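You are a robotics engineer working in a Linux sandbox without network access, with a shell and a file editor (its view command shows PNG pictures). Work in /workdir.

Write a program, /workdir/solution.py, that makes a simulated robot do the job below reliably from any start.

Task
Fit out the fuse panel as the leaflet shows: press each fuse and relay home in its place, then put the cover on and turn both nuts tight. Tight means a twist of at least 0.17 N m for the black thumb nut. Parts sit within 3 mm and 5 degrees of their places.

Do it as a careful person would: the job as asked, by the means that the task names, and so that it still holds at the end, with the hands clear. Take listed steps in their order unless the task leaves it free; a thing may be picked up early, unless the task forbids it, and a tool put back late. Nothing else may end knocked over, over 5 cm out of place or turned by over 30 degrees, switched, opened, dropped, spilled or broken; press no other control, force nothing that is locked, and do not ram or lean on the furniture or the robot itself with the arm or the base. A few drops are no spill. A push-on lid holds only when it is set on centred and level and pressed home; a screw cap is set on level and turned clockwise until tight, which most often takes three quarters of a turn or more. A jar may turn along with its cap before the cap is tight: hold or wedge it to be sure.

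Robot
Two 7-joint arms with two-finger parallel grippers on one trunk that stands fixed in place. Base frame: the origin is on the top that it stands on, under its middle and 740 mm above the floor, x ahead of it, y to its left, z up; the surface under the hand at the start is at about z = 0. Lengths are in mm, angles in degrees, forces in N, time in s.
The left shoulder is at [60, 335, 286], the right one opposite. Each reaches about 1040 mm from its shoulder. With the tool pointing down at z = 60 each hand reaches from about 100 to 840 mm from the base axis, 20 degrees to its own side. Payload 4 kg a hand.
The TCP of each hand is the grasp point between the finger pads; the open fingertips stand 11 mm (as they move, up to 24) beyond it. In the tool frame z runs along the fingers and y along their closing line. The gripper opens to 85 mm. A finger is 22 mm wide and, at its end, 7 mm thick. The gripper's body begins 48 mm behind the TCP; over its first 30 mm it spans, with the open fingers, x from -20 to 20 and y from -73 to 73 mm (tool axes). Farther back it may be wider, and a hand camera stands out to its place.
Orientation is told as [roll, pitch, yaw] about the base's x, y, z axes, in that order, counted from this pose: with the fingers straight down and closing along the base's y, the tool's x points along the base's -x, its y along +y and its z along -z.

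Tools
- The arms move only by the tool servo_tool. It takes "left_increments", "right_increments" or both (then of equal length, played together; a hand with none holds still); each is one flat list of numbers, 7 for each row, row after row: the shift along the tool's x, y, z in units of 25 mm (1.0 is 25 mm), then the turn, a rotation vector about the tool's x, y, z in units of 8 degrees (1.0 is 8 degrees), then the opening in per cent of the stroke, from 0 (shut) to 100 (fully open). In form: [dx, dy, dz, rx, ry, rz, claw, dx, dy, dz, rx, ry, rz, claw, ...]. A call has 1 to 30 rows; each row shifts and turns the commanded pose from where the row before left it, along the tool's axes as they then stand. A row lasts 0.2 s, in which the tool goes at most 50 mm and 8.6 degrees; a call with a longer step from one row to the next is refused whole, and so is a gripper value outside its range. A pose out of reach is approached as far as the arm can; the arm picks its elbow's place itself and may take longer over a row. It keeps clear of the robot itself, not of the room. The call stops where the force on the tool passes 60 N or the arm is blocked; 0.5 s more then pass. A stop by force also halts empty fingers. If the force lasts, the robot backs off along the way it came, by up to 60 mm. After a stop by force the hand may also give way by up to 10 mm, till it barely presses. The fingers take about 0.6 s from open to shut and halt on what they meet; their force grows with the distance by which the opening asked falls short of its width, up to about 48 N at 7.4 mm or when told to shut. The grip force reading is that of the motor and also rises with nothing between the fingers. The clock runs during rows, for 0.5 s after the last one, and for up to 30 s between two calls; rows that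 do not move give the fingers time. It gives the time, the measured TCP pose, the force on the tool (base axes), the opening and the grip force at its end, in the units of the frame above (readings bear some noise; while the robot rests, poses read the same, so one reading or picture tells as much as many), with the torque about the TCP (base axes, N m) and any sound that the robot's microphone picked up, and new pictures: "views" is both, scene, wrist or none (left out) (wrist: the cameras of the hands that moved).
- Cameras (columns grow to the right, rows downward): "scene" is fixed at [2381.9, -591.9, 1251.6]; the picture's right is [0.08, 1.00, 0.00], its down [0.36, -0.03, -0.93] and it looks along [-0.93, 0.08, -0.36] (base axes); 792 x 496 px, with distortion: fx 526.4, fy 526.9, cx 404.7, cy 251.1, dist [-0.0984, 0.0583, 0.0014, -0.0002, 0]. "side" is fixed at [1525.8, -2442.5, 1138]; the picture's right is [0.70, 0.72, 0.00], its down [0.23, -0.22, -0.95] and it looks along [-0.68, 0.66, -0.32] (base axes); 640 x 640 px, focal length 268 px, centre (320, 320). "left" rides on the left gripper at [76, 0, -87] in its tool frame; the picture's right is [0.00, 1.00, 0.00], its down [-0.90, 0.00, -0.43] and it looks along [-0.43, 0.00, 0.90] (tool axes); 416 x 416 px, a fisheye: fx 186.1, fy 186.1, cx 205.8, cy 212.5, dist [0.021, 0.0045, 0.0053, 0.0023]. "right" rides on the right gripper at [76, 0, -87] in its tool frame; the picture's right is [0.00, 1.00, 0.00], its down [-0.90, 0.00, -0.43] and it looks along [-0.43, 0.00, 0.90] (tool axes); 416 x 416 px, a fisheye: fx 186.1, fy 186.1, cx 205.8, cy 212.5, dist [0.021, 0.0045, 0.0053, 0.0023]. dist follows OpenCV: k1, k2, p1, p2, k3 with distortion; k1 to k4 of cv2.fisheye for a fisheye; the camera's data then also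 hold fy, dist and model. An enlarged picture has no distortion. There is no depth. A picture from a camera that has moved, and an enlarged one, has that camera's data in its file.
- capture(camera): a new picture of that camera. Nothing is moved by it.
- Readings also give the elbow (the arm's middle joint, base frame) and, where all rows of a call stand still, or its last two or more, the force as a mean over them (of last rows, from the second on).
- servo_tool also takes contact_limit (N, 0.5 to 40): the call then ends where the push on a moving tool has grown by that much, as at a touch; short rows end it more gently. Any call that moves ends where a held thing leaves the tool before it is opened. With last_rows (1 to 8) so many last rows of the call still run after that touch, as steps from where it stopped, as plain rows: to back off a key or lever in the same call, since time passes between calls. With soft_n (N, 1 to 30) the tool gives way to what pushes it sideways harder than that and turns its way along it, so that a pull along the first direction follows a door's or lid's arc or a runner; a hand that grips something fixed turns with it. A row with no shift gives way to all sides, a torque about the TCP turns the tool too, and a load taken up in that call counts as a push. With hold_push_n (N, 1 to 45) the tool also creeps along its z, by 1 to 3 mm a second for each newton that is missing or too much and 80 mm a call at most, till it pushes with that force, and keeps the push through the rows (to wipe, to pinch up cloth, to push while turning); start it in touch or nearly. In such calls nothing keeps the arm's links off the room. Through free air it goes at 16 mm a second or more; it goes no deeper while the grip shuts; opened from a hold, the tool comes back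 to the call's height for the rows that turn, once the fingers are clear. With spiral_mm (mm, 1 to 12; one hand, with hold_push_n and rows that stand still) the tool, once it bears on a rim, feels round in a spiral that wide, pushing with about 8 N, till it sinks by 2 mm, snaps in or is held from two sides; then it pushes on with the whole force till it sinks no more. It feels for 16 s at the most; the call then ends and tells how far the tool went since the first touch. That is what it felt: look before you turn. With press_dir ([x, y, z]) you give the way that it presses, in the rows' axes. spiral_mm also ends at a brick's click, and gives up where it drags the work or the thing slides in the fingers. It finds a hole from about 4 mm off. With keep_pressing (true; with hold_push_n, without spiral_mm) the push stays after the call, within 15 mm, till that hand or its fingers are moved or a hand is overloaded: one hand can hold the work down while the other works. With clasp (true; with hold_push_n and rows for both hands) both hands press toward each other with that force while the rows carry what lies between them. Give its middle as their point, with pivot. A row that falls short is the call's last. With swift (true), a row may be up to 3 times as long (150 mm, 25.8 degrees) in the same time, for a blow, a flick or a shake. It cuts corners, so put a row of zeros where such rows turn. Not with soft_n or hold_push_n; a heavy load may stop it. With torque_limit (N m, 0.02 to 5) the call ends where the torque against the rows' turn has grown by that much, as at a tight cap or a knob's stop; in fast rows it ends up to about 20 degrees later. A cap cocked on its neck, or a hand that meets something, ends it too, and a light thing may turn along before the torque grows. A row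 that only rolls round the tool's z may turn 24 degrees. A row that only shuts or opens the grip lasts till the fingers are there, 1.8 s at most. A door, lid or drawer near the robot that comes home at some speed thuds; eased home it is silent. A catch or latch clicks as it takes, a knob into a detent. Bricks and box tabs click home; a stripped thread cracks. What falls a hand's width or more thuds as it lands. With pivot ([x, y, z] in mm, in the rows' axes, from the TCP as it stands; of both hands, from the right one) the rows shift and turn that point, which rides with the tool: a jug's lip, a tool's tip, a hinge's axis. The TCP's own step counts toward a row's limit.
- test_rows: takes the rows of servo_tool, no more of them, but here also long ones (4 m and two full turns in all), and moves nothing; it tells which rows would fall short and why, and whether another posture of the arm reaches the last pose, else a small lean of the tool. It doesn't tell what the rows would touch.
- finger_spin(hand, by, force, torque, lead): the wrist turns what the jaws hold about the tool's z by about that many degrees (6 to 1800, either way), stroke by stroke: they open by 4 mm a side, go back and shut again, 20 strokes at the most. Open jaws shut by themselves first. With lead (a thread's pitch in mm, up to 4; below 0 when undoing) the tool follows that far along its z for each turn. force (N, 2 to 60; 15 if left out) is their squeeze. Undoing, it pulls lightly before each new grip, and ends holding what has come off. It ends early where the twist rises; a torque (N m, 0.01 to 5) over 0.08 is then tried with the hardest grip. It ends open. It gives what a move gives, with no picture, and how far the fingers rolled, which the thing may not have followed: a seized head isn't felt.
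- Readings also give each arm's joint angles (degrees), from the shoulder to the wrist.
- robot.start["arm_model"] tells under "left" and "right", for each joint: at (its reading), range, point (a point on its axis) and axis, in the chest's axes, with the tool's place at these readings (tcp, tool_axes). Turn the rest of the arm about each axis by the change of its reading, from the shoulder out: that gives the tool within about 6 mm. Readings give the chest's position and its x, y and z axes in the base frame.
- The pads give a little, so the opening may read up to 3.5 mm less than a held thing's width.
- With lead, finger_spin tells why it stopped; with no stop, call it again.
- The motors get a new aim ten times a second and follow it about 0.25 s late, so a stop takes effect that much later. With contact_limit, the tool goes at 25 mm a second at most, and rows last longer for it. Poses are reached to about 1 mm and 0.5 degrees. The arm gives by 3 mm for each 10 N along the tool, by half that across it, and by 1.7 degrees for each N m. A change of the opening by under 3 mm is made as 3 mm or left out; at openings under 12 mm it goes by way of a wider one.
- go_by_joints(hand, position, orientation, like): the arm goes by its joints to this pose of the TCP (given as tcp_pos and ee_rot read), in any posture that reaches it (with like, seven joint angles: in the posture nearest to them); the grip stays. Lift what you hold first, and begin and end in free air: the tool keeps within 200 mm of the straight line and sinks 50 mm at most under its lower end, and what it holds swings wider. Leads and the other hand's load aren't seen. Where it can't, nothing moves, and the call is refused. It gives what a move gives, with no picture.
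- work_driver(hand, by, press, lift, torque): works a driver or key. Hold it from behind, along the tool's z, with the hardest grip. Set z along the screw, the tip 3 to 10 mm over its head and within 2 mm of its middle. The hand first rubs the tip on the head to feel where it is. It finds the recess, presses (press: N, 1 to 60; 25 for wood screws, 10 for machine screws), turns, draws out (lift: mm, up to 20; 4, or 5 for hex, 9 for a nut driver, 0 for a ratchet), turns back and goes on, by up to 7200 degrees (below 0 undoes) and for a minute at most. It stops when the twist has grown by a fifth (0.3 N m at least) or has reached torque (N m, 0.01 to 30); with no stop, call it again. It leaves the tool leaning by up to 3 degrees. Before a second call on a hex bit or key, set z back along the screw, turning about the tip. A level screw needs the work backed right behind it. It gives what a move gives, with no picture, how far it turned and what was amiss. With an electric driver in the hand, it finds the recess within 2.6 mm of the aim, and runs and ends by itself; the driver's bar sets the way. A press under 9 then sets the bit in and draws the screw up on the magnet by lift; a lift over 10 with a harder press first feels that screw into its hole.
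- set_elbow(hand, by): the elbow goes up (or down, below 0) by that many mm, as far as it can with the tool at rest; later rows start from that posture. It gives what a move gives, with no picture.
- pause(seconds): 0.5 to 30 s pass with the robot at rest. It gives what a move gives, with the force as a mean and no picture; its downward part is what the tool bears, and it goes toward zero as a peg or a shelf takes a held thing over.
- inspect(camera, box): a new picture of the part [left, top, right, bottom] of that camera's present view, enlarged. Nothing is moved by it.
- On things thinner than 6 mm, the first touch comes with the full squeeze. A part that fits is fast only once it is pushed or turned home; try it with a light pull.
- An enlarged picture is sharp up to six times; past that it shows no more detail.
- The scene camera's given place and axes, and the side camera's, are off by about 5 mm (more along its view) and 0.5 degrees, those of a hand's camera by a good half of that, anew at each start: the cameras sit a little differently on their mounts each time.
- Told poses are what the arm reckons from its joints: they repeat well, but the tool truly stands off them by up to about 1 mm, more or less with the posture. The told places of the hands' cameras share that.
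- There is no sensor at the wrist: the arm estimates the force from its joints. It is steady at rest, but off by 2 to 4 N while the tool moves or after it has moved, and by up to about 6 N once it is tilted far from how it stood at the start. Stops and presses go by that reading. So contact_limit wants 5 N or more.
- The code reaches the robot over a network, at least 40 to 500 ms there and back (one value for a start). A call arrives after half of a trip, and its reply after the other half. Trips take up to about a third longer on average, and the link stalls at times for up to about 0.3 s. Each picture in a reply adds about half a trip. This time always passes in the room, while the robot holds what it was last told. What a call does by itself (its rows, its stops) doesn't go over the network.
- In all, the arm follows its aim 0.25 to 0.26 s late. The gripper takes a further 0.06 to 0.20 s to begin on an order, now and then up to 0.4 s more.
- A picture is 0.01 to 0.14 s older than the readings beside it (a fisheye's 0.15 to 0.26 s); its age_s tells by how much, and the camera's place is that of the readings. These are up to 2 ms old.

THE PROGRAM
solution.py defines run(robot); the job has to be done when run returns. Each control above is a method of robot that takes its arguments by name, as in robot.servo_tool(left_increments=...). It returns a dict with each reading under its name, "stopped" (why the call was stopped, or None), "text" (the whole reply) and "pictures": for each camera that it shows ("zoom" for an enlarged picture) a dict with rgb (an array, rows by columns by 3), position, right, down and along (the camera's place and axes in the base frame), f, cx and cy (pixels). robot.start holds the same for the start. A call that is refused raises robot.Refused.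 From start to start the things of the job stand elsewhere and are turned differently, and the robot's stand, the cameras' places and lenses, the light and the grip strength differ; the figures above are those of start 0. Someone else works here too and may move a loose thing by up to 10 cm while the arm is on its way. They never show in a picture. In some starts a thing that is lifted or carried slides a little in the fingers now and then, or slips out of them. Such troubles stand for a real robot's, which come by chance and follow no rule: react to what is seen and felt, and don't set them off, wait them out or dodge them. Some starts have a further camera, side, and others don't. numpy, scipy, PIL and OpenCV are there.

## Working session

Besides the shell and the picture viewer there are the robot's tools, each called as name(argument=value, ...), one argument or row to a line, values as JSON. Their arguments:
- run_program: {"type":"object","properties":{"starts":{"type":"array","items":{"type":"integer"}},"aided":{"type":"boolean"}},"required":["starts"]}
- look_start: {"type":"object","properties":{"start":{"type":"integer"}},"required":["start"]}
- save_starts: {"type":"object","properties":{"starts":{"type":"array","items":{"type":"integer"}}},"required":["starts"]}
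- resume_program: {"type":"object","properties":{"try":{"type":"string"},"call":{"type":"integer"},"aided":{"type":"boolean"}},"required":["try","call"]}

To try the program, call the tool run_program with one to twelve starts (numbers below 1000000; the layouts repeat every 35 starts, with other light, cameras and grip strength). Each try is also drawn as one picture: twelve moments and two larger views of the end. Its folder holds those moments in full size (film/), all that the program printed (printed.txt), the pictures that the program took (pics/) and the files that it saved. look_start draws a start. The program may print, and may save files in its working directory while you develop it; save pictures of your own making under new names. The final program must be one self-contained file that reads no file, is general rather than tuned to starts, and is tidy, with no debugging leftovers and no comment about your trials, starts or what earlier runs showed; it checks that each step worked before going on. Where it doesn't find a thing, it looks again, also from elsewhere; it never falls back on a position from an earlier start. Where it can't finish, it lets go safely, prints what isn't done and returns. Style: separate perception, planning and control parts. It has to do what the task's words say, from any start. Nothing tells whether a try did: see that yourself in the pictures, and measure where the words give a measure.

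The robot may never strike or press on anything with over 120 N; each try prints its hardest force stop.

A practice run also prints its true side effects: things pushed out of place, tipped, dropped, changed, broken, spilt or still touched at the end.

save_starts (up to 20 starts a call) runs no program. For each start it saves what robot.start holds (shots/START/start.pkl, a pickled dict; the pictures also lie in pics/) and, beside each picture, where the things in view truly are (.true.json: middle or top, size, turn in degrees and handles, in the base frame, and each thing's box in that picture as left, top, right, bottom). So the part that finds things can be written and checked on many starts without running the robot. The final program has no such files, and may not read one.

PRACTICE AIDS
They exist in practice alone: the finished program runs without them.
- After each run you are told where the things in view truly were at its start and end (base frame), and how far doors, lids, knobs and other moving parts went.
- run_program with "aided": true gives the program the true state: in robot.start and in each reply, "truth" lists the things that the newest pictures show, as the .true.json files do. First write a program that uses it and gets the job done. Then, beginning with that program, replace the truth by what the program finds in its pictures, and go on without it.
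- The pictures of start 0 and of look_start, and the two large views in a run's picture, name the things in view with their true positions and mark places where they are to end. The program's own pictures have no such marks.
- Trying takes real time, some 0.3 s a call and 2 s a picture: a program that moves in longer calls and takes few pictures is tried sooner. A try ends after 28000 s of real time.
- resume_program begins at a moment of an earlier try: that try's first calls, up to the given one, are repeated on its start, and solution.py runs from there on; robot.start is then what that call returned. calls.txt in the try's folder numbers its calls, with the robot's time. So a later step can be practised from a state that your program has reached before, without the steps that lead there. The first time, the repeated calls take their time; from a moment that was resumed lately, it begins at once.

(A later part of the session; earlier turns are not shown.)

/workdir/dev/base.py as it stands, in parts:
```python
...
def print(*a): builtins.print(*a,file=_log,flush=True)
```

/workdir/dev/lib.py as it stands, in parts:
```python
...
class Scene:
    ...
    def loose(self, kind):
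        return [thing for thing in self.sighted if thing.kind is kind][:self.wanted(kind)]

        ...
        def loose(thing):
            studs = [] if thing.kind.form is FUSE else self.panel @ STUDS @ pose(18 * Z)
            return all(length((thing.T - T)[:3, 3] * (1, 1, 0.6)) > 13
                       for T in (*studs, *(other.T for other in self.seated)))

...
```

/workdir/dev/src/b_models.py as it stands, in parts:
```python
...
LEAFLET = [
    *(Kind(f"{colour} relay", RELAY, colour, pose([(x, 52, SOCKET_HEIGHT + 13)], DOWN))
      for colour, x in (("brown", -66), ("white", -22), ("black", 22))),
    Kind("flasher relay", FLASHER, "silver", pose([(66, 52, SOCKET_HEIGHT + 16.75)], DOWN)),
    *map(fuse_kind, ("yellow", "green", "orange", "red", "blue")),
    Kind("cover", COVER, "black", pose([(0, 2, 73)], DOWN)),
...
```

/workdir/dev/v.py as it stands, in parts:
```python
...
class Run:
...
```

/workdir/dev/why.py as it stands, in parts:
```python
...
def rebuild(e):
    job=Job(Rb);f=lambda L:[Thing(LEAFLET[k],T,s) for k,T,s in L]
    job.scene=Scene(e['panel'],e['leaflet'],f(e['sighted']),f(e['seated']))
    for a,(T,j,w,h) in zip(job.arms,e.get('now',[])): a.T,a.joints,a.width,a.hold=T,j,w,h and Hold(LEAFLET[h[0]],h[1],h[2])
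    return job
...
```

```bash
cd /workdir; cat dev/src/c_see.py
```

```text
# ======================================================================================
# Perception: pictures, and poses fitted to their edges and colours
# ======================================================================================

# Ranges of hue, saturation and brightness, after the table's grey has been scaled to (1, 1, 1).
COLOURS = {
    "red": ((-15, 8), (0.65, 1), (0.4, 9)),
    "orange": ((17, 40), (0.75, 1), (0.6, 9)),
    "brown": ((12, 24), (0.45, 0.68), (0.35, 1.4)),
    "brass": ((38, 44), (0.55, 1), (0.25, 9)),
    "yellow": ((46, 64), (0.65, 1), (0.6, 9)),
    "green": ((115, 160), (0.55, 1), (0.3, 9)),
    "blue": ((205, 235), (0.6, 1), (0.4, 9)),
    "white": ((-60, 300), (0, 0.12), (1.1, 9)),
    "black": ((-60, 300), (0, 0.2), (0, 0.6)),
    "silver": ((-60, 300), (0, 0.2), (0.5, 9)),
}
EDGE_BINS = 12
FREE = 1e3


class View:
    """One undistorted picture and the pose of the camera that took it."""

    def __init__(self, picture, T, grey):
        self.image = picture["rgb"].astype(np.float32) / np.float32(grey)
        self.glare = picture["rgb"][..., 0] > 245
        self.T, self.f = T, picture["f"]
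        self.centre = np.array([picture["cx"], picture["cy"]])
        self.size = np.array(self.image.shape[1::-1])
        self.colour_maps = {}

    def project(self, points):
        q = (points - self.T[:3, 3]) @ self.T[:3, :3]
        return q[..., :2] / np.maximum(q[..., 2:], 1) * self.f + self.centre

    def pixels(self, points):
        """Rows and columns of the points, and whether they are in the picture."""
        at = np.rint(self.project(points)).astype(int)
        within = np.clip(at, 0, self.size - 1)
        return within[..., 1], within[..., 0], (at == within).all(-1)

    def rays(self, at):
        xy = (at - self.centre) / self.f
        return xy @ self.T[:3, :2].T + self.T[:3, 2]

    def colour(self, name):
        """How well each pixel matches a named colour, from 0 to 1."""
        if name.startswith("not "):
            return 1 - self.colour(name[4:])
        if name not in self.colour_maps:
            hsv = cv2.cvtColor(cv2.blur(self.image, (3, 3)), cv2.COLOR_RGB2HSV)
            hsv[..., 0] = (hsv[..., 0] + 60) % 360 - 60
            low, high = np.float32(COLOURS[name]).T
            excess = np.maximum(low - hsv, hsv - high) / np.float32([4, 0.28, 0.25])
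            gleam = (name == "brass") & self.glare & (hsv[..., 0] > 38) & (hsv[..., 0] < 100) & (hsv[..., 1] > 0.15)
            self.colour_maps[name] = np.maximum(np.clip(1 - excess, 0, 1).prod(-1), gleam)
        return self.colour_maps[name]

    def share(self, colour, points, size):
        """How much of a patch of the given size round each point has the colour."""
        if not len(points):
            return np.zeros(0)
        pixels = int(size * self.f / length(points.mean(0) - self.T[:3, 3])) + 1
        v, u, inside = self.pixels(points)
        return inside * cv2.blur(self.colour(colour), (pixels, pixels))[v, u]

    @cached_property
    def edges(self):
        """Pixels and normal directions of the sharp edges; soft shadows are left out."""
        def gradient(blur):
            level = np.log(cv2.GaussianBlur(self.image, (0, 0), blur) + 0.3)
            return cv2.Sobel(level, -1, 1, 0, scale=500) + 1j * cv2.Sobel(level, -1, 0, 1, scale=500)

        fine = gradient(1.0)
        fine = np.take_along_axis(fine, np.abs(fine).argmax(-1)[..., None], -1)[..., 0]
        strength = np.abs(fine)
        floor = np.clip(4 * np.percentile(strength, 30), 28, 50)
        found = cv2.Canny(fine.real.astype(np.int16), fine.imag.astype(np.int16), floor, 2 * floor, L2gradient=True)
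        sharp = strength > 1.3 * np.abs(gradient(3.0)).max(-1)
        leading = strength > 0.35 * ndimage.maximum_filter(strength, 1 + 2 * int(np.clip(self.f / 200, 1, 6)))
        rows, columns = np.nonzero((found > 0) & sharp & leading)
        return np.c_[columns, rows], np.angle(fine[rows, columns], deg=True)

    @cached_property
    def nearest_edges(self):
        """For each direction and pixel, the nearest edge pixel that runs about that way."""
        at, normals = self.edges
        nearest = np.full((EDGE_BINS, *self.image.shape[:2], 2), -999, np.int16)
        for i in range(EDGE_BINS):
            chosen = at[np.abs((normals - i * 180 / EDGE_BINS + 90) % 180 - 90) < 19]
            if len(chosen):
                blank = np.ones(self.image.shape[:2], np.uint8)
                blank[chosen[:, 1], chosen[:, 0]] = 0
                _, labels = cv2.distanceTransformWithLabels(blank, cv2.DIST_L2, 5, labelType=cv2.DIST_LABEL_PIXEL)
                nearest[i] = chosen[labels - 1]
        return nearest

    def match(self, shape, poses):
        """Pair the shape's edge points with edges of the picture.

        Returns the points, the normals of the planes in which the camera sees the edges, the
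        offsets from the points to the rays of their partners, and which points are in the picture.
        """
        rows = shape.seen_from(self.T[:3, 3], poses)[0]
        points = place(poses, rows[..., :3])
        sight = points - self.T[:3, 3]
        normals = unit(np.cross(sight, rows[..., 3:] @ np.swapaxes(poses[:, :3, :3], 1, 2)))
        direction = np.arctan2(normals @ self.T[:3, 1], normals @ self.T[:3, 0])
        v, u, inside = self.pixels(points)
        rays = unit(self.rays(self.nearest_edges[np.rint(direction / np.pi * EDGE_BINS).astype(int) % EDGE_BINS, v, u]))
        return points, normals, rays * length(sight)[..., None] - sight, inside


def align(shape, start, views, slack, reaches, axes=np.eye(3), moved=0.0):
    """Draw poses onto the pictures' edges, from up to each reach in turn.

    slack tells how far they are likely to be off: along the three axes, then about them.
    Returns the poses, and how unlikely each has become.
    """
    frame = np.kron(np.eye(2), axes)
    stiffness = frame @ np.diag(1 / np.square(slack)) @ frame.T
    moved = np.broadcast_to(moved, (len(start), 6)) @ frame.T
    poses = nudged(start, moved)
    for reach in reaches:
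        H, g = np.tile(stiffness + 0.02 * np.eye(6), (len(start), 1, 1)), -moved @ stiffness
        for view in views:
            points, normals, offsets, inside = view.match(shape, poses)
            J = np.concatenate([normals, np.radians(np.cross(points - poses[:, None, :3, 3], normals))], -1)
            weights = inside * 60 / shape.samples / reach / (1 + dot(offsets, offsets) / reach**2) ** 2
            weighted = np.swapaxes(J * weights[..., None], 1, 2)
            H += weighted @ J
            g += dot(weighted, dot(offsets, normals)[:, None])
        step = np.linalg.solve(H, g[..., None])[..., 0]
        poses, moved = nudged(poses, step), moved + step
    return poses, dot(moved @ stiffness, moved)


def edge_score(shape, poses, views, tolerance):
    """The share of the shape's edges that the pictures show, for each pose."""
    hits, seen = np.zeros((2, len(poses)))
    for view in views:
        _, _, offsets, inside = view.match(shape, poses)
        hits += np.sum(inside * np.exp(-dot(offsets, offsets) / tolerance**2), 1)
        seen += inside.sum(1)
    return hits / np.maximum(seen, shape.samples)


def colour_score(shape, colour, poses, views):
    """How well the shape's faces have their colours in the pictures, for each pose."""
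    names = [name or colour for name in shape.colours]
    hits, seen = np.zeros((2, len(names), len(poses)))
    for view in views:
        rows = shape.seen_from(view.T[:3, 3], poses)[1]
        v, u, inside = view.pixels(place(poses, rows[..., :3]))
        for i, name in enumerate(names):
            if name != "any":
                mine = inside & (rows[..., 3] == i)
                hits[i] += np.sum(mine * view.colour(name)[v, u], 1)
                seen[i] += mine.sum(1)
    return np.sqrt(np.prod((hits + 0.5) / (seen + 0.5), 0))


def ranked(shape, colour, poses, views, tolerance, keep):
    """The best of the poses and their scores, from 0 to 1; best first."""
    scores = np.concatenate([edge_score(shape, some, views, tolerance) * colour_score(shape, colour, some, views)
                             for some in np.array_split(poses, len(poses) // 500 + 1)])
    sunk = -(poses[:, 2, :3] @ shape.corners.T + poses[:, 2, 3:]).min(1)
    scores *= np.clip(1.3 - sunk / (3 + 5 * tolerance), 0, 1)
    order = np.argsort(-scores)[:keep]
    return poses[order], scores[order]


def best_fit(shape, colour, guesses, views, slack, twins=spins(1), reach=4.0, tolerance=0.6):
    """The pose that explains the pictures best, worked out from rough guesses, and its score."""
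    poses, _ = ranked(shape, colour, guesses, views, reach, 24000 // shape.samples)
    poses, _ = align(shape, poses, views, slack, np.geomspace(reach, tolerance, 8))
    random = np.random.default_rng(0)
    for _ in range(2):
        poses, _ = ranked(shape, colour, poses, views, tolerance, 4)
        steps = random.normal(size=(12, len(poses), 6)) * np.minimum(np.divide(slack, 3), [1, 1, 1, 3, 3, 3])
        poses = np.vstack([*nudged(poses, steps), *(poses[:, None] @ twins)])
        poses, _ = align(shape, poses, views, slack, np.geomspace(3, 0.7, 7) * tolerance)
    poses, scores = ranked(shape, colour, poses, views, tolerance, 1)
    return poses[0], scores[0]


def refine(shape, colour, T, views, slack, axes=np.eye(3), twins=spins(1)):
    """A pose that is known to about the slack, corrected from the pictures, and its score."""
    count = 120 + 12 * len(twins)
    trials = np.random.default_rng(0).normal(size=(count, 6)) * slack * np.linspace(0, 1.5, count)[:, None]
    starts = np.resize(T @ twins, (count, 4, 4))
    poses, oddness = align(shape, starts, views, slack, np.geomspace(2, 0.3, 9), axes, trials)
    scores = edge_score(shape, poses, views, 0.5) * colour_score(shape, colour, poses, views)
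    best = np.argmax(scores - 0.004 * oddness)
    return poses[best], scores[best]


LEVEL = [FREE, FREE, 3, 0.3, 0.3, FREE]
LOOSE = [FREE] * 6


def find_panel(view, about):
    """The panel's pose in a wide picture, and its score."""
    guesses = grid(np.arange(-100, 101, 4), np.arange(-60, 61, 4), [-8, 0, 8])
    guesses = pose(about + guesses * (X + Y), turn(Z, guesses[:, 2]))
    return best_fit(PANEL, None, guesses, [view], [FREE, FREE, 8, 0.5, 0.5, FREE], reach=3, tolerance=1.2)


def calibrate(views, panel):
    """From pictures of the panel: the camera's true pose in its told frame, the panel's pose, and the misfit."""
    sightings = []
    for view in views:
        guesses = shifted(panel, grid(np.arange(-15, 16, 2.5), np.arange(-15, 16, 2.5), [0]))
        seen, quality = best_fit(PANEL, None, guesses, [view], [FREE, FREE, 10, 1, 1, 3], reach=2.5)
        points, normals, offsets, inside = (found[0] for found in view.match(PANEL, seen[None]))
        good = inside & (length(offsets) < 0.7) & (quality > 0.4)
        rays = unit(points + offsets - view.T[:3, 3])
        planes = unit(normals - rays * dot(normals, rays)[:, None]) @ view.T[:3, :3]
        sightings.append((view.T, place(inverse(seen), points[good]), planes[good]))

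    def unpack(values):
        return nudged(np.eye(4), values[:6]), pose((*values[6:8], 0), turn(Z, values[8]))

    def misfit(values):
        mount, T = unpack(values)
        errors = [dot(planes, place(inverse(told @ mount) @ T, points)) for told, points, planes in sightings]
        return np.concatenate([*errors, values[:6] / [4, 4, 4, 0.5, 0.5, 0.5]])

    solved = least_squares(misfit, np.r_[np.zeros(6), panel[:2, 3], heading(panel[:3, 0])])
    return (*unpack(solved.x), solved.fun.std() if len(solved.fun) > 800 else np.inf)


def floor_under(points, fixtures):
    """The height of the fixture, if any, that stands on each point of the table."""
    within = (np.abs(place(inverse(fixtures), points + Z)) < 1).all(-1)
    return np.max(within * (fixtures[:, 2, 3] + fixtures[:, 2, 2])[:, None], axis=0)


def resting_poses(form, points, headings):
    return shifted((spins(headings)[:, None] @ form.rests).reshape(-1, 4, 4), points[:, None]).reshape(-1, 4, 4)


def spot(view, kind, points):
    """Things of a kind that seem to lie at some of the given points of the floor."""
    form = kind.form
    points = points[view.share(kind.colour, points + 1.3 * form.rests[0, :3, 3], 20) > (0.12 if form is NUT else 0.25)]
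    poses = resting_poses(form, points, 5 if form is NUT else 18)
    if form.shape.pins:
        pins, standing = place(poses, form.boxes[-1, :3, 3]), np.abs(poses[:, 2, 2]) > 0.9
        poses = poses[np.where(standing, view.share("brass", pins, 24) > 0.01, view.share("brass", pins, 10) > 0.08)]
    if not len(poses):
        return []
    poses, _ = ranked(form.shape, kind.colour, poses, [view], 4, 400)
    poses, _ = align(form.shape, poses, [view], [FREE, FREE, 1.5, 6, 6, FREE], np.geomspace(4, 1, 7))
    poses, scores = ranked(form.shape, kind.colour, poses, [view], 1, 400)
    return distinct([Thing(kind, T, score) for T, score in zip(poses, scores) if score > 0.1])


def spot_cover(view, kind, points):
    """The cover, if it seems to stand at one of the given points of the table."""
    points = points[view.share(kind.colour, points + COVER.rests[0, :3, 3], 10) > 0.3]
    if not len(points):
        return []
    guesses = resting_poses(COVER, points[::len(points) // 150 + 1], 61)[::2]
    return [Thing(kind, *best_fit(COVER.shape, kind.colour, guesses, [view], LEVEL, reach=10, tolerance=1.5))]


def distinct(things):
    """Of sightings of one kind that lie on each other, only the best scoring; best first."""
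    kept = []
    for thing in sorted(things, key=lambda thing: -thing.score):
        if all(other.kind is not thing.kind or length((thing.T - other.T)[:2, 3]) > 20 for other in kept):
            kept.append(thing)
    return kept


def locate(thing, views):
    """The thing as close pictures from several sides show it: lying level, or else in any attitude."""
    form, colour = thing.kind.form, thing.kind.colour
    foot = np.r_[thing.T[:2, 3], max(place(thing.T, form.shape.corners)[:, 2].min(), 0)]
    around = foot + grid([-8, 0, 8], [-8, 0, 8], [0])
    if form is COVER:
        return Thing(thing.kind, *best_fit(form.shape, colour, resting_poses(form, around, 90), views, LEVEL, reach=8,
                                           tolerance=1.6))
    level, level_score = best_fit(form.shape, colour, resting_poses(form, around, 18), views, LEVEL)
    cloud = foot + grid(np.arange(-21, 22, 3), np.arange(-21, 22, 3), np.arange(3, 34, 3))
    likely = np.min([view.share(colour, cloud, 20) for view in views], 0) - length(cloud - thing.T[:3, 3]) / 150
    tumbled = pose(np.resize(cloud[np.argsort(-likely)[:30]], (3000, 3)), Rotation.random(3000, 0).as_matrix())
    leans = np.random.default_rng(0).normal(size=(500, 2, 6)) * [3, 3, 4, 20, 20, 20]
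    guesses = np.vstack([*nudged(np.array([level, thing.T]), leans), tumbled])
    loose, loose_score = best_fit(form.shape, colour, guesses, views, LOOSE, form.twins)
    if level_score > loose_score - 0.04:
        return Thing(thing.kind, level, level_score)
    return Thing(thing.kind, loose, loose_score)


def find_leaflet(views, panel):
    """The frame at the near end of the leaflet's foot, which is the first long line left of the panel."""
    rays = [(view.T[:3, 3], view.rays(view.edges[0])) for view in views]
    points = np.vstack([eye - sight * eye[2] / sight[:, 2:] for eye, sight in rays])
    points = points[(points[:, 1] > panel[1, 3] + 125) & (length(points - (500, 200, 0)) < 400)]
    lines = []
    for R in turn(Z, np.arange(-30, 30, 0.5)):
        along, across = np.floor((points @ R)[:, :2] / (4, 3)).T
        row, cell = np.divmod(np.unique(1000 * across + along + 100), 1000)
        ends = np.flatnonzero(np.abs(np.diff(cell, append=1e9)) + 9 * np.diff(row, append=1e9) > 3)
        for first, last in zip(np.r_[0, ends + 1], ends):
            if last - first > 50:
                lines.append((last - first, pose(R @ (4 * (cell[first] - 100), 3 * row[first], 0), R)))
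    middles = np.array([place(T, 2 * count * X)[1] for count, T in lines])
    nearest = [line for line, middle in zip(lines, middles) if middle < middles.min() + 25]
    return max(nearest, key=lambda line: line[0], default=(0, None))[1]
```

```bash
cd /workdir; cat dev/dbg.py dev/why.py dev/res.py dev/s.py dev/l.sh dev/ed.py dev/v.py
```

```text
# ---------------------------------------------------------------- development only
import pickle, time, builtins, traceback
_log = open('log.txt', 'w')
np.set_printoptions(precision=2, suppress=True, linewidth=200)
_state = dict(t=0, n=0, calls=0, t0=time.time())
def log(*a): builtins.print(f"[{_state['t']:.0f}s c{_state['calls']}]", *a, file=_log, flush=True)
_note, _look = Arm.note, Arm.look
def _note2(self, reply):
    _note(self, reply); _state['t'] = reply['t']; _state['calls'] += reply is not self.robot.start
    ex = [l[:230] for l in reply['text'].split('\n') if l and not l.startswith(('left_', 'right_', 'chest', 't:', 'stops so far', 'head pan')) and 'joints allow' not in l]
    if ex and reply is not self.robot.start: log('   TEXT', self.side, ex, *([self.force] if 'snap' in reply['text'] else []))
def _look2(self, target, radius):
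    v = _look(self, target, radius); _state['calls'] += 1; v.n = _state['n']; _state['n'] += 1
    with open('views.pkl', 'ab') as f: pickle.dump(dict(n=v.n, T=v.T, f=v.f, centre=v.centre, grey=self.grey, side=self.side, tool=self.T, target=np.array(target), radius=radius, width=self.width), f)
    return v
Arm.note, Arm.look = _note2, _look2
def keep(tag, **k):
    with open('events.pkl', 'ab') as f: pickle.dump(dict(tag=tag, **k), f)
_init = Arm.__init__
def _init2(self, robot, side):
    if side not in robot.start['pictures']: robot.start['pictures'][side] = robot.capture(camera=side)['pictures'][side]; _state['calls'] += 1
    _init(self, robot, side)
Arm.__init__ = _init2
def print(*a): log('PRINT', *a)
def _fmt(x):
    if isinstance(x, Arm): return x.side[0].upper()
    if isinstance(x, Thing): return f"<{x.kind.name} {x.T[:3,3].round(1)} up{x.T[2,:3]} s={x.score:.2f}>"
    if isinstance(x, Kind): return x.name
    if isinstance(x, Form): return ''
    if isinstance(x, Hold): return f"hold{x.T[:3,3].round(1)}z{x.T[:3,2]}w{x.width}"
    if isinstance(x, np.ndarray): return str(x[:3, 3].round(1)) if x.shape == (4, 4) else str(x.round(1)) if x.size < 8 else '..'
    if isinstance(x, (list, tuple)): return '..'
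    return f'{x:.1f}' if isinstance(x, float) else str(x)
def _trace(cls, name, before=False):
    f = getattr(cls, name)
    def g(self, *a, **k):
        if before: log(name.upper(), *map(_fmt, a))
        r = f(self, *a, **k)
        if not before: log('  ', name, *map(_fmt, a), '->', _fmt(r), *((_fmt(self), self.T[:3, 3].round(1), 'F', self.force, 'w', self.width) if cls is Arm else ()))
        return r
    setattr(cls, name, g)
for _n in ('pick', 'set_down', 'hand_over', 'plug_in', 'recover', 'survey', 'look_round', 'put_cover', 'put_nut', 'make_room', 'drag', 'press_home', 'tighten'):
    if hasattr(Job, _n): _trace(Job, _n, True)
for _n in ('feel', 'feel_round', 'shut', 'settle'): _trace(Arm, _n)
_SHAPES = [k.form.shape for k in LEAFLET] + [k.form.socket for k in LEAFLET] + [PANEL]
_refine, _locate, _calibrate, _fit = refine, locate, calibrate, Job.fit
def refine(shape, colour, T, views, slack, axes=np.eye(3), twins=spins(1)):
    S, s = _refine(shape, colour, T, views, slack, axes, twins)
    log('   refine v', views[0].n, difference(S, T) @ np.kron(np.eye(2), axes), f'{s:.2f}')
    keep('refine', shape=_SHAPES.index(shape), colour=colour, T=T, views=[v.n for v in views], slack=slack, axes=axes, twins=twins, S=S, s=s)
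    return S, s
def locate(thing, views):
    r = _locate(thing, views); log('   locate v', views[0].n, f'{thing.score:.2f}', thing.T[:2, 3].round(), _fmt(r))
    keep('locate', shape=LEAFLET.index(thing.kind), T=thing.T, views=[v.n for v in views], S=r.T, s=r.score); return r
def calibrate(views, panel):
    m, P, e = _calibrate(views, panel); log('cal', difference(m, np.eye(4)), P[:3, 3], f'{heading(P[:3, 0]):.2f} {e:.2f}'); return m, P, e
def _dump(job):
    f = lambda L: [(LEAFLET.index(t.kind), t.T, t.score) for t in L]
    return dict(arms=[(a.mount, a.base, a.grey, a.aim, a.opening) for a in job.arms], panel=job.scene.panel, leaflet=job.scene.leaflet, sighted=f(job.scene.sighted), seated=f(job.scene.seated))
def _restore(job, d):
    f = lambda L: [Thing(LEAFLET[k], T, s) for k, T, s in L]
    for a, v in zip(job.arms, d['arms']): a.mount, a.base, a.grey, a.aim, a.opening = v; a.T = a.base @ a.T
    job.scene = Scene(d['panel'], d['leaflet'], f(d['sighted']), f(d['seated'])); job.surveys = 1
def _fit2(self, kind, seat):
    log('==== FIT', kind.name, seat[:3, 3].round(1), f"real {time.time() - _state['t0']:.0f}", *(a.joints.round() for a in self.arms)); keep('state', calls=_state['calls'], **_dump(self))
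    return _fit(self, kind, seat)
Job.fit = _fit2
_run = run
def run(robot):
    try: _run(robot)
    except BaseException:
        log(traceback.format_exc()); builtins.print(traceback.format_exc()[-80:])
_travel = Job.travel
def _travel2(self, arm, goals):
    try: return _travel(self, arm, goals)
    except Setback as e:
        keep('travel', msg=str(e), side=arm.side, goals=goals, now=[(a.T, a.joints, a.width, a.hold and (LEAFLET.index(a.hold.kind), a.hold.T, a.hold.width)) for a in self.arms], **_dump(self)); raise
Job.travel = _travel2
_survey = Job.survey
def _survey2(self):
    if self.surveys > 7: raise SystemExit('too many surveys')
    _survey(self)
Job.survey = _survey2
_trace(Arm, 'press')
_call = Arm.call
def _call2(self, control, **k):
    try: _call(self, control, **k)
    except Refusal as e:
        log('REFUSED', str(e)[:200], self.joints.round(), np.round(k.get('like', 0))); raise
Arm.call = _call2
"""why.py RUN [k]: explain a failed travel"""
from v import *
np.set_printoptions(precision=1,suppress=True,linewidth=160)
class Rb: start=pickle.load(open('/workdir/shots/0/start.pkl','rb'))
def rebuild(e):
    job=Job(Rb);f=lambda L:[Thing(LEAFLET[k],T,s) for k,T,s in L]
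    job.scene=Scene(e['panel'],e['leaflet'],f(e['sighted']),f(e['seated']))
    for a,(T,j,w,h) in zip(job.arms,e.get('now',[])): a.T,a.joints,a.width,a.hold=T,j,w,h and Hold(LEAFLET[h[0]],h[1],h[2])
    return job
def worst(body,obs):
    g=np.array([clearance(body[:,None],o[None],15) for o in obs]);o,b=np.unravel_index(g.argmin(),g.shape)
    return f'gap {g.min():.0f} box{b} obs{o}{obs[o,:3,3].round()}' if g.min()<15 else 'ok'
if __name__=='__main__':
    e=[e for e in Run(sys.argv[1]).events if e['tag']=='travel'][int(sys.argv[2]) if len(sys.argv)>2 else 0]
    job=rebuild(e);a=getattr(job,e['side']);o=job.other(a);obs=np.vstack([job.scene.obstacles(),o.chain.body(o.joints,o.width,o.load)])
    print(e['msg'],len(e['goals']),'goals; now',a.T[:3,3],a.joints,worst(a.chain.body(a.joints,a.width,a.load),obs),'nobs',len(obs))
    for P in e['goals'][:3]:
        T=P[0]
        print(T[:3,3],T[:3,2],T[:3,0],a.chain.stretch(T).round(),[(p.round().astype(int).tolist(),worst(a.chain.body(p,a.width,a.load),obs)) for p in a.chain.postures(P)[:2]])
"""res.py RUN index [extra files]: builds solution.py that resumes from the index-th saved state"""
import sys,os,pickle;sys.path.insert(0,'/workdir/dev')
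from v import *
R=Run(sys.argv[1]);S=[e for e in R.events if e['tag']=='state'][int(sys.argv[2])]
open('/workdir/tmp/state.py','w').write(f"STATE = pickle.loads({pickle.dumps(S)!r})\ndef _run(robot):\n    job = Job(robot); _restore(job, STATE); job.work()\n")
os.system('/workdir/dev/build.sh solution.py dev/dbg.py tmp/state.py '+' '.join(sys.argv[3:]));print(R.d,'call',S['calls'])
"""summary of runs: s.py 017 [start]"""
import sys,glob,re
for d in sorted(glob.glob(f'/workdir/runs/{sys.argv[1]}_start{sys.argv[2] if len(sys.argv)>2 else "*"}'),key=lambda d:int(re.findall(r'start(\d+)',d)[0])):
    L=open(d+'/log.txt').read().split('\n');o=[];last=0;cur='prep'
    for l in L:
        t=l[1:l.find(']')]
        if '==== FIT' in l: cur=l.split('FIT ')[1].split(' [')[0];o.append('.')
        elif 'PRINT' in l and l.split('PRINT')[1]==globals().get('last'): o.append('!')
        elif 'PRINT' in l: last=l.split('PRINT')[1];o.append(f"\n   [{t}|{cur}] {l.split('PRINT ')[1].replace('Setback: ','')[:110]}")
        elif 'SET_DOWN' in l: o.append('d')
        elif 'SURVEY' in l: o.append('S')
        elif 'LOOK_ROUND' in l: o.append('l')
        elif 'feel_round' in l: o.append('@')
        elif 'REFUSED' in l: o.append('r')
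        elif 'PRESS_HOME' in l: o.append('p')
        elif ' DRAG' in l: o.append('g')
        elif 'heard' in l and not re.search(r"heard: snap'",l): o.append('<'+t+' '+re.search(r"heard: ([^']*)",l)[1]+'>')
        elif re.match(r'\S*(Error|Setback)',l): o.append('\n   !!'+l[:150])
    print(d.split('/')[-1],[l for l in L if l.startswith('[')][-1].split(']')[0]+']',''.join(o)[:int(sys.argv[3]) if len(sys.argv)>3 else 1500])
#!/bin/sh
# l.sh RUN from_time to_time [width]: compact log
awk -v a=${2:-0} -v b=${3:-99999} '/^\[/{t=substr($1,2)+0} t>=a&&t<=b' /workdir/runs/$1/log.txt | sed -E "s/'stops so far: [0-9]*'(, )?//; s/'head pan[^']*'(, )?//" | grep -v -E '^    |^ \[|TEXT [a-z]* \[\]|TEXT [a-z]* \["stopped in row.*as was asked' | sed -E 's/, "stopped in row.*as was asked.*//; s/settle (\[[^]]*\]).*/settle \1/; s/ +/ /g; s/\[ /[/g; s/-?0\. /0 /g' | cut -c1-${4:-170}
def sub(f,*pairs):
    f='/workdir/dev/src/'+f+'.py' if '/' not in f else f
    s=open(f).read()
    for a,b in zip(pairs[::2],pairs[1::2]):
        if isinstance(a,tuple):
            assert s.count(a[0])==1,(s.count(a[0]),a[0]);i=s.index(a[0]);j=s.index(a[1],i+1) if a[1] else len(s);s=s[:i]+b+s[j:]
        else:
            assert s.count(a)==1,(s.count(a),a);s=s.replace(a,b)
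    open(f,'w').write(s)
"""Run viewer: R=Run('015_start0'); R.view(n); R.events; R.show([n,...]) draws views with their fitted overlays"""
import sys,os,glob,pickle,cv2,numpy as np
sys.path.insert(0,'/workdir/dev')
import lib
from lib import *
from u import draw, edgeim
def many(f):
    o=[]
    if not os.path.exists(f): return o
    with open(f,'rb') as h:
        while True:
            try: o.append(pickle.load(h))
            except (EOFError, pickle.UnpicklingError): return o
SHAPES=[k.form.shape for k in LEAFLET]+[k.form.socket for k in LEAFLET] + [PANEL]
def mont(ims,cols,out='/workdir/tmp/a.png'):
    h=max(i.shape[0] for i in ims);w=max(i.shape[1] for i in ims);rows=-(-len(ims)//cols)
    o=np.zeros((rows*h,min(cols,len(ims))*w,3),np.uint8)
    for k,i in enumerate(ims): o[k//cols*h:k//cols*h+i.shape[0],k%cols*w:k%cols*w+i.shape[1]]=i
    if os.path.exists(out): os.remove(out)
    cv2.imwrite(out,o)
class Run:
    def __init__(s,d):
        s.d=glob.glob(f'/workdir/runs/*{d}')[-1] if not d.startswith('/') else d
        s.views=many(s.d+'/views.pkl');s.events=many(s.d+'/events.pkl')
        s.files=sorted(glob.glob(s.d+'/pics/*_zoom.png'),key=lambda f:int(os.path.basename(f).split('_')[0]))
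        s.files=s.files[len(s.files)-len(s.views):]
    def view(s,n):
        v=s.views[n];r=View(dict(rgb=cv2.imread(s.files[n])[:,:,::-1],f=v['f'],cx=v['centre'][0],cy=v['centre'][1]),v['T'],v['grey']);r.n=n;return r
    def pic(s,n,scale=.7,overlay=True):
        ev=[e for e in s.events if n in e.get('views',[])] if overlay else []
        return draw(s.view(n),[(SHAPES[e['shape']],e['S']) for e in ev],scale,f"{n} "+' '.join(f"{e['s']:.2f}" for e in ev))
    def show(s,ns,scale=.7,cols=4,overlay=True): mont([s.pic(n,scale,overlay) for n in ns],cols)
if __name__=='__main__':
    a=sys.argv;ns=[]
    for x in a[2].split(','):
        p=x.split('-');ns+=range(int(p[0]),int(p[-1])+1)
    Run(a[1]).show(ns,float(a[3]) if len(a)>3 else .7,int(a[4]) if len(a)>4 else 4,len(a)<6)
```

```bash
cd /workdir; cat > tmp/t30.py <<'E'
from why import *
for r in ('040_start97','040_start104'):
    S=[e for e in Run(r).events if e['tag']=='state']
    e=S[-1];job=rebuild(e)
    print(r,len(S))
    for kind in LEAFLET:
        for t in job.scene.loose(kind): print('  ',kind.name,t.T[:3,3],round(t.score,2))
E
dev/py tmp/t30.py; python dev/s.py 040 97 900;python dev/s.py 040 104 900; python dev/s.py 040 53 1500
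```

```text
040_start97 17
   green fuse [ 570.7 -203.3    4.3] 0.8
   cover [ 571.3 -134.8   62.7] 0.19
   thumb nut [757.1  87.8   9.8] 0.85
   thumb nut [ 595.5 -152.9    9.9] 0.59
040_start104 17
   green fuse [ 307.3 -221.4    4.3] 0.61
   cover [ 243.8 -264.3   56.2] 0.21
   thumb nut [ 668.9 -178.9   10.1] 0.72
   thumb nut [957.1 -66.3   9.6] 0.72
040_start97 [2907s c1552] S....SSS
   [899s c526|flasher relay] no flasher relay is to be seen.lrrp.@.d..glg.g
   [1596s c879|green fuse] the fingers cannot get at the green fuse.ld.g!l.g!lg!lg!lg!lg!lg!.ld..
   [2397s c1279|red fuse] the left jaws shut to 0.0 mm on the red fuse.lr..r.g
   [2723s c1458|green fuse] the fingers cannot get at the green fuse.lg!lg!lg!lg!lg!l
   [2907s c1552|green fuse] Not done: 1 x green fuse, 1 x cover, 2 x thumb nut
040_start104 [2506s c1218] S..l@.p.p....@..g
   [1206s c617|green fuse] the fingers cannot get at the green fuse.l.g!lg!lg!lg!lg!lg!.l.rr..gl..g!lg!lg!lg!lg!lg!l
   [2506s c1218|green fuse] Not done: 1 x green fuse, 1 x cover, 2 x thumb nut
040_start53 [3835s c1841] S....dp..d.rr...rr.d.d.d....ldrr.
   [2265s c1183|thumb nut] the thumb nut has come off its stud.l.
   [2772s c1347|thumb nut] the hands met at the hand-over.dl
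   [2852s c1390|thumb nut] the right jaws shut to 0.0 mm on the thumb nut.dl!dl!dl!dl!.dl!dl!dl!dl
   [3619s c1739|thumb nut] the hands met at the hand-over.dl!dl
   [3800s c1824|thumb nut] the right jaws shut to 0.0 mm on the thumb nut.dl
   [3835s c1841|thumb nut] Not done: 1 x thumb nut
```

```bash
cd /workdir; cat dev/src/e_arm.py; sed -n 150,270p dev/src/b_models.py
```

```text
# ======================================================================================
# Control: one arm with its camera
# ======================================================================================

STIFFNESS = 2.0  # about so many N for each mm that the tool is held back


class Setback(Exception):
    """A step did not go as planned."""


class Refusal(Setback):
    """The robot refused a call, and nothing moved."""


class Arm:
    def __init__(self, robot, side):
        start = robot.start
        self.robot, self.side = robot, side
        self.sign = 1 if side == "left" else -1
        self.chain = Chain(start["arm_model"][side], pose(start["chest position"], np.transpose(start["chest axes"])))
        self.lens = start["pictures"][side]
        self.mount = np.eye(4)  # the camera's true pose in its told frame
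        self.base = np.eye(4)  # takes this arm's told poses to those that both arms agree on
        self.calibrated = False
        self.grey = None  # the table's colour in this camera
        self.opening = FULL_OPENING
        self.hold = None
        self.still = True
        self.trail = deque(maxlen=5)  # the last postures from which it has travelled
        self.snapped = False  # whether something has been heard to snap in since the jaws took hold
        self.note(start)
        self.aim = self.T  # the commanded pose, from which rows count
        self.idle_force = self.force  # what the force read when the tool was last known to be free

    def note(self, reply):
        R = Rotation.from_euler("xyz", reply[f"{self.side}_ee_rot"], degrees=True).as_matrix() @ DOWN
        self.T = self.base @ pose(reply[f"{self.side}_tcp_pos"], R)
        self.joints = np.array(reply[f"{self.side}_joint angles"], float)
        self.force = np.array(reply[f"{self.side}_force"], float)
        self.width = reply[f"{self.side}_grip_width"]
        self.stopped, self.text = reply["stopped"], reply["text"]

    def call(self, control, **arguments):
        """Have the robot do something with this arm, and check that what it holds is still there."""
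        try:
            self.note(control(**arguments))
        except self.robot.Refused as refusal:
            raise Refusal(f"the {self.side} arm refused: {refusal}") from refusal
        self.still = False
        self.snapped |= "snap" in self.text
        if self.stopped:
            self.aim = self.T
        if self.hold and self.width < max(self.hold.width - 5, self.opening + 0.5):
            kind, self.hold, self.aim = self.hold.kind, None, self.T
            raise Setback(f"the {kind.name} slipped from the {self.side} hand")

    @property
    def load(self):
        return self.hold.boxes if self.hold else NOTHING

    @property
    def dazzled(self):
        return self.grey.max() > 235

    def serves(self, seat):
        return self.chain.reaches(shifted(seat, (HOVER + 20) * Z))

    def proud(self, seat):
        """How far the held thing is above its seat."""
        return (self.T @ self.hold.T - seat)[2, 3]

    def play(self, path, **options):
        """Take the tool through the poses, one row each. Returns why it was stopped, if it was."""
        for first in range(0, len(path), 30):
            poses = np.array([self.aim, *path[first:first + 30]])
            steps = inverse(poses[:-1]) @ poses[1:]
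            rows = np.c_[steps[:, :3, 3] / 25, rotvec(steps[:, :3, :3]) / 8,
                         np.full(len(steps), 100 * self.opening / FULL_OPENING)]
            self.call(self.robot.servo_tool, **{f"{self.side}_increments": rows.ravel().round(5).tolist()}, **options)
            if self.stopped:
                break
            self.aim = poses[-1]
        return self.stopped

    def move(self, goal):
        """Go straight to a pose through free air. A loaded arm may swing or sag, so it gets time, then another go."""
        for attempt in range(3):
            if attempt == 2:
                self.aim = self.T
            self.play(line(self.aim, goal))
            distance, angle = apart(self.T, goal)
            if distance < 6 and angle < 3:
                return
            if self.stopped or length(self.force) > 20:
                break
        self.aim = self.T
        raise Setback(f"the {self.side} arm fell short by {distance:.0f} mm and {angle:.0f} degrees")

    def swing_to(self, goal, posture):
        """Go to a pose by the joints. Where that is refused, rows take the tool a part of the same way first."""
        told = inverse(self.base) @ goal
        angles = Rotation.from_matrix(told[:3, :3] @ DOWN).as_euler("xyz", degrees=True)
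        for share in (0.25, 0.35, 0.5, 1):
            self.trail.append(self.joints)
            try:
                self.call(self.robot.go_by_joints, hand=self.side, position=told[:3, 3].tolist(),
                          orientation=angles.tolist(), like=posture.tolist())
                if self.stopped or max(apart(self.T, goal)) > 15:
                    raise Setback(f"the {self.side} arm was held up on its way")
                self.aim = goal
                return
            except Refusal:
                change = share * (posture - self.joints)
                track = np.linspace(self.joints, self.joints + change, int(np.abs(change).sum() / 3) + 2)[1:]
                self.play([self.chain.forward(joints)[0] for joints in track])
        self.move(goal)

    def settle(self, goal, points, tolerance=0.45):
        """Bring points of the tool over their places at the goal; the joints move in steps, so it takes some goes."""
        self.move(goal)
        random = np.random.default_rng(0)
        for attempt in range(8):
            if length((place(goal, points) - place(self.T, points)) * (X + Y)).max() < tolerance * (1 + attempt / 8):
                break
            dither = random.uniform(-0.3, 0.3) * Z
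            self.play([nudged(shifted(self.aim, dither), 0.6 * difference(goal, self.T))])
        self.idle_force = self.force

    def feel(self, shift, force, step=2.0):
        """Shift the tool until it is pushed back with the force. Returns whether it was."""
        count = int(length(shift) / step) + 1
        return bool(self.play(shifted(self.aim, np.outer(np.arange(1, count + 1) / count, shift)), contact_limit=force))

    def ease(self):
        """Give way until the tool bears on nothing, so that it is where it is aimed."""
        for _ in range(8):
            strain = self.force - self.idle_force
            if length(strain) < 5:
                break
            self.play([shifted(self.aim, strain * [0.7, 0.7, 1] / STIFFNESS)] * 2)
        self.aim = self.T

    def press(self, force, rocking=0):
        """Push straight down, up to the force, then ease off. Returns whether something snapped in.

        Under load the arm gives way outward, which would cock a part, so the aim is drawn in against that.
        """
        slant = -Z - 0.3 * self.chain.facing(self.T)[0]
        for _ in range(14):
            strain = self.force - self.idle_force
            if self.snapped or strain[2] > force:
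                break
            more = min(0.6 * (force + 3 - strain[2]), 11)
            if self.play([shifted(self.aim, (more * slant + 0.7 * strain * (X + Y)) / STIFFNESS)] * 2):
                break
        if rocking and not self.stopped and not self.snapped:
            self.play(shifted(self.aim, rocking * turn(Z, np.arange(0, 720, 45)) @ X))
        self.play(line(self.aim, self.T))
        self.ease()
        return self.snapped

    def bear_down(self, path, force, **options):
        self.play(path, hold_push_n=force, press_dir=(-self.T[2, :3]).tolist(), **options)
        self.ease()

    def feel_round(self, width, force):
        """Feel for a hole in a spiral, bearing down, and press into it."""
        self.bear_down([self.aim] * 3, force, spiral_mm=width)

    def rub(self, shift, force):
        """Shift the tool along a surface while it bears down on it."""
        self.bear_down(shifted(self.aim, np.outer(np.linspace(-0.15, 1, 30).clip(0), shift)), force,
                       contact_limit=force + 15)

    def open(self, opening):
        self.hold, self.opening = None, min(float(opening), FULL_OPENING)
        self.play([self.aim])

    def shut(self, hold, narrowest, widest):
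        """Shut the jaws on a thing and check that it is between them."""
        if hold.endwise:  # the full squeeze could drive the contacts into the pad
            self.open(hold.width - 3)
        if not hold.endwise or self.width < hold.width - 2.2:
            self.open(0)
        self.snapped = False
        if not narrowest < self.width < widest:
            raise Setback(f"the {self.side} jaws shut to {self.width:.1f} mm on the {hold.kind.name}")
        self.hold = hold if -3.5 < self.width - hold.width < 1.5 else Hold(hold.kind, hold.T, self.width, square=False)

    def look(self, target, radius):
        """An enlarged picture of what lies within the radius of the target."""
        def camera_pose(picture):
            axes = np.transpose([picture["right"], picture["down"], picture["along"]])
            return self.base @ pose(picture["position"], rotation(rotvec(axes)))

        if not self.still:
            self.call(self.robot.pause, seconds=0.5)
            self.still = True
        lens = self.lens
        x, y, z = place(inverse(self.T @ pose(CAMERA, turn(Y, -25.5) @ turn(Z, 90)) @ self.mount), target)
        rim = np.clip((np.array([x, y]) + radius * spins(4)[:, :2, 0]) / max(z, 1), -4, 4)
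        matrix = np.array([[lens["f"], 0, lens["cx"]], [0, lens["fy"], lens["cy"]], [0, 0, 1]])
        pixels = cv2.fisheye.distortPoints(rim[None], matrix, np.array(lens["dist"], float))[0]
        size = np.array(lens["rgb"].shape[1::-1])
        corners = *np.clip(pixels.min(0), 0, size - 20), *np.clip(pixels.max(0), 20, size)
        picture = self.robot.inspect(camera=self.side, box=[round(v) for v in corners])["pictures"]["zoom"]
        if self.grey is None:
            self.grey = np.percentile(picture["rgb"], 60, axis=(0, 1))
        return View(picture, camera_pose(picture) @ self.mount, self.grey)


    hold: float  # z down to which the fingertips reach when it is put in place
    stroke: float  # how far it goes down from meeting its seat to being home
    ways: int = 1  # in how many headings it fits its seat

    @cached_property
    def radius(self):
        return length(place(self.boxes, cuboid(1, 1, 1))).max()


def pin_pieces(layout, z, width, reach, colour):
    return [Piece(blade((*at, z), yaw, width, reach), colour) for at, yaw in layout]


def socket_shape(layout, z, plate, slot):
    holes = [place(pose((*at, 0), turn(Z, yaw)), cuboid(slot / 2, 1, sheet(z))) for at, yaw in layout]
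    return Shape([Piece(corners, "any") for corners in [cuboid(*plate, sheet(z)), *holes]], 120, 1, solid=False)


FUSE_PINS = [((-8.3, 0), 0), ((8.3, 0), 0)]
RELAY_PINS = [((0, -8.4), 90), ((-8.4, 0), 90), ((8.4, 0), 90), ((0, 8.4), 0)]
FLASHER_PINS = [((0, -8.4), 0), ((-8.4, 2), 90), ((8.4, 2), 90)]
CUBE_TURNS = pose(R=Rotation.create_group("O").as_matrix())

FUSE = Form(
    Shape([Piece(cuboid(14.1, 3.95, (-10.3, -7.8)), rounding=0.5, creases=True),
           Piece(cuboid(13.5, 3.4, (-7.8, 10.3)), rounding=0.5, creases=True),
           *pin_pieces(FUSE_PINS, 10.8, 8, 12.7, "any")]),
    socket_shape(FUSE_PINS, 10.8, (14.35, 3.3), 9.2),
    np.array([box(14.6, 4.45, 10.8), box(12.3, 0.4, (10.8, 23.5))]),
    [*pinches_round(spins(4)[1:2], 29.2, 4, 10, 0.18), *pinches_round(spins(1), 8.9, 14, 10, 0.25),
     pinch_endwise(21.6, 12.7, [(-7, 0), (7, 0)], 0.52)],
    pose(np.outer([4.45, 14.6, 10.8, 23.5], Z), [turn(X, 90), turn(Y, 90), np.eye(3), DOWN]),
    CUBE_TURNS, hold=5.2, stroke=12.7, ways=2)
RELAY = Form(
    Shape([Piece(cuboid(13, 13, 12), rounding=1, creases=True), *pin_pieces(RELAY_PINS, 13, 6.3, 11.5, "brass")], 120),
    socket_shape(RELAY_PINS, 13, (13.9, 13.9), 7.4),
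    np.array([box(14, 14, 13), box(8.8, (-11.5, 8.8), (13, 24.5))]),
    [*pinches_round(spins(4)[:2], 28, 13, 12, 0.15), pinch_endwise(26, 11.5, [at for at, _ in RELAY_PINS])],
    np.array([*pose(14 * Z, turn(X, 90)) @ spins(4), pose(13 * Z), pose(24.5 * Z, DOWN)]),
    CUBE_TURNS, hold=4, stroke=11.5)
FLASHER = Form(
    Shape([Piece(drum(13.9, (-15.75, 13)), rounding=1, creases=True), Piece(drum(14.9, (14.25, 16.25)), "any", 0.5),
           *pin_pieces(FLASHER_PINS, 16.75, 6.3, 11.5, "brass")], 120),
    socket_shape(FLASHER_PINS, 16.75, (13.9, 13.9), 7.4),
    np.array([*post(15, 16.75), box(8.8, (-8.8, 5.2), (16.75, 28.25))]),
    [*pinches_round(spins(36)[:18], 30, 2, 14, 0.35), pinch_endwise(33.5, 11.5, [at for at, _ in FLASHER_PINS])],
    np.array([*pose(15.4 * Z, turn(X, 90)) @ spins(6), pose(16.75 * Z), pose(28.25 * Z, DOWN)]),
    spins(24), hold=3, stroke=11.5)
NUT = Form(
    Shape([Piece(drum(11.3, 5), creases=True), Piece(drum(3.7, sheet(-5.1), 24), "any"), Piece(drum(7.5, (5, 10)))]),
    Shape([Piece(np.vstack([drum(3, (-2.7, 10), 24), drum(2.3, [-3.5], 24)]), "any", creases=True)]),
    np.array([*post(12, 5), box(6, 6, (5, 10))]),
    [*pinches_round(spins(24)[:12], 23.5, 1, 4.5, 0.4), pinch_endwise(10, 5, grid([-5, 5], [-5, 5]))],
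    np.array([pose(10 * Z, DOWN), pose(5 * Z), pose(12 * Z, turn(X, 90))]), CUBE_TURNS, hold=1.5, stroke=13)
COVER = Form(
    Shape([Piece(cuboid(27.5, 5.6, 7), "any", rounding=2), Piece(cuboid(91.5, 77.5, sheet(9)), "any"),
           *(Piece(cuboid(17.2, 13, sheet(55)) + x * X, "any") for x in (-108.7, 108.7)),
           *(Piece(drum(3.6, sheet(55), 24) + x * X, "any") for x in (-114, 114))], 300, solid=False),
    None,
    np.array([box(30, 8, 9), box(91.5, 77.5, (9, 59)), box(126, 13, (55, 59))]),
    [*pinches_round(spins(1), 16, 10, 8, 0.4), *pinches_round(spins(4)[1:2], 60, 7, 8, 0.5)],
    pose(59 * Z, DOWN)[None], spins(1), hold=6, stroke=17.5, ways=2)
PLUGS = FUSE, RELAY, FLASHER

# The panel's frame lies on the table under the middle of its inner row of fuses.
SOCKET_HEIGHT = 24
STUDS = pose([(-114, 2, 0), (114, 2, 0)])
FIXTURES = np.array([
    box(128, (-80, 84), (0, 4)), box(87.5, (-72.5, 76.5), (0, SOCKET_HEIGHT)),
    *(stud @ solid for stud in STUDS for solid in (*post(10, (0, 14)), box(3, 3, (0, 31.5)))),
    box((-334, -164), (-76.5, 15), (0, 17)), box((-345, -154), (-76.5, 15), (0, 3)),
    box((-339, -163), (50.5, 90.5), (0, 16)), box((-349.5, -153), (50.5, 90.5), (0, 3))])
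EASEL = np.array([pose(R=turn(X, -18)) @ box((-5, 430), (0, 150), (0, 300))])
TABLE = box(2000, 2000, (-100, 0))
TRUNK = np.array([*post(50, (0, 70)), box((-100, 73), 28, (68, 105)),
                  pose(105 * Z, turn(Y, -14)) @ box(22, 22, (0, 900)),
                  *(solid for y in (-330, 330) for solid in shifted(post(50, (0, 190)), (60, y, 0)))])


@dataclass(eq=False)
class Kind:
    name: str
    form: Form
    colour: str
    seats: np.ndarray  # in the panel's frame

    @property
    def sure(self):
        """The score from which a close sighting is believed; plain grey things are the easiest to mistake."""
        return 0.46 if self.form is NUT else 0.4 if self.colour in ("white", "silver", "black") else 0.36


def fuse_kind(colour):
    rows = {0: "yellow blue green orange yellow green", -46: "green yellow red yellow blue orange"}
    at = [(28 * i - 70, y, SOCKET_HEIGHT + 10.8)
          for y, row in rows.items() for i, name in enumerate(row.split()) if name == colour]
    return Kind(f"{colour} fuse", FUSE, colour, pose(at, tool_axes(90)))


LEAFLET = [
    *(Kind(f"{colour} relay", RELAY, colour, pose([(x, 52, SOCKET_HEIGHT + 13)], DOWN))
      for colour, x in (("brown", -66), ("white", -22), ("black", 22))),
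    Kind("flasher relay", FLASHER, "silver", pose([(66, 52, SOCKET_HEIGHT + 16.75)], DOWN)),
    *map(fuse_kind, ("yellow", "green", "orange", "red", "blue")),
    Kind("cover", COVER, "black", pose([(0, 2, 73)], DOWN)),
    Kind("thumb nut", NUT, "black", STUDS @ spins(2) @ pose(28.5 * Z, DOWN))]
PANEL = Shape([Piece(place(seat, piece.corners), "any") for kind in LEAFLET if kind.form in PLUGS
               for seat in kind.seats for piece in kind.form.socket.pieces], 600, 1, solid=False)


@dataclass(eq=False)
class Thing:
    kind: Kind
    T: np.ndarray
    score: float = 1.0

    @property
    def boxes(self):
        return self.T @ self.kind.form.boxes
```

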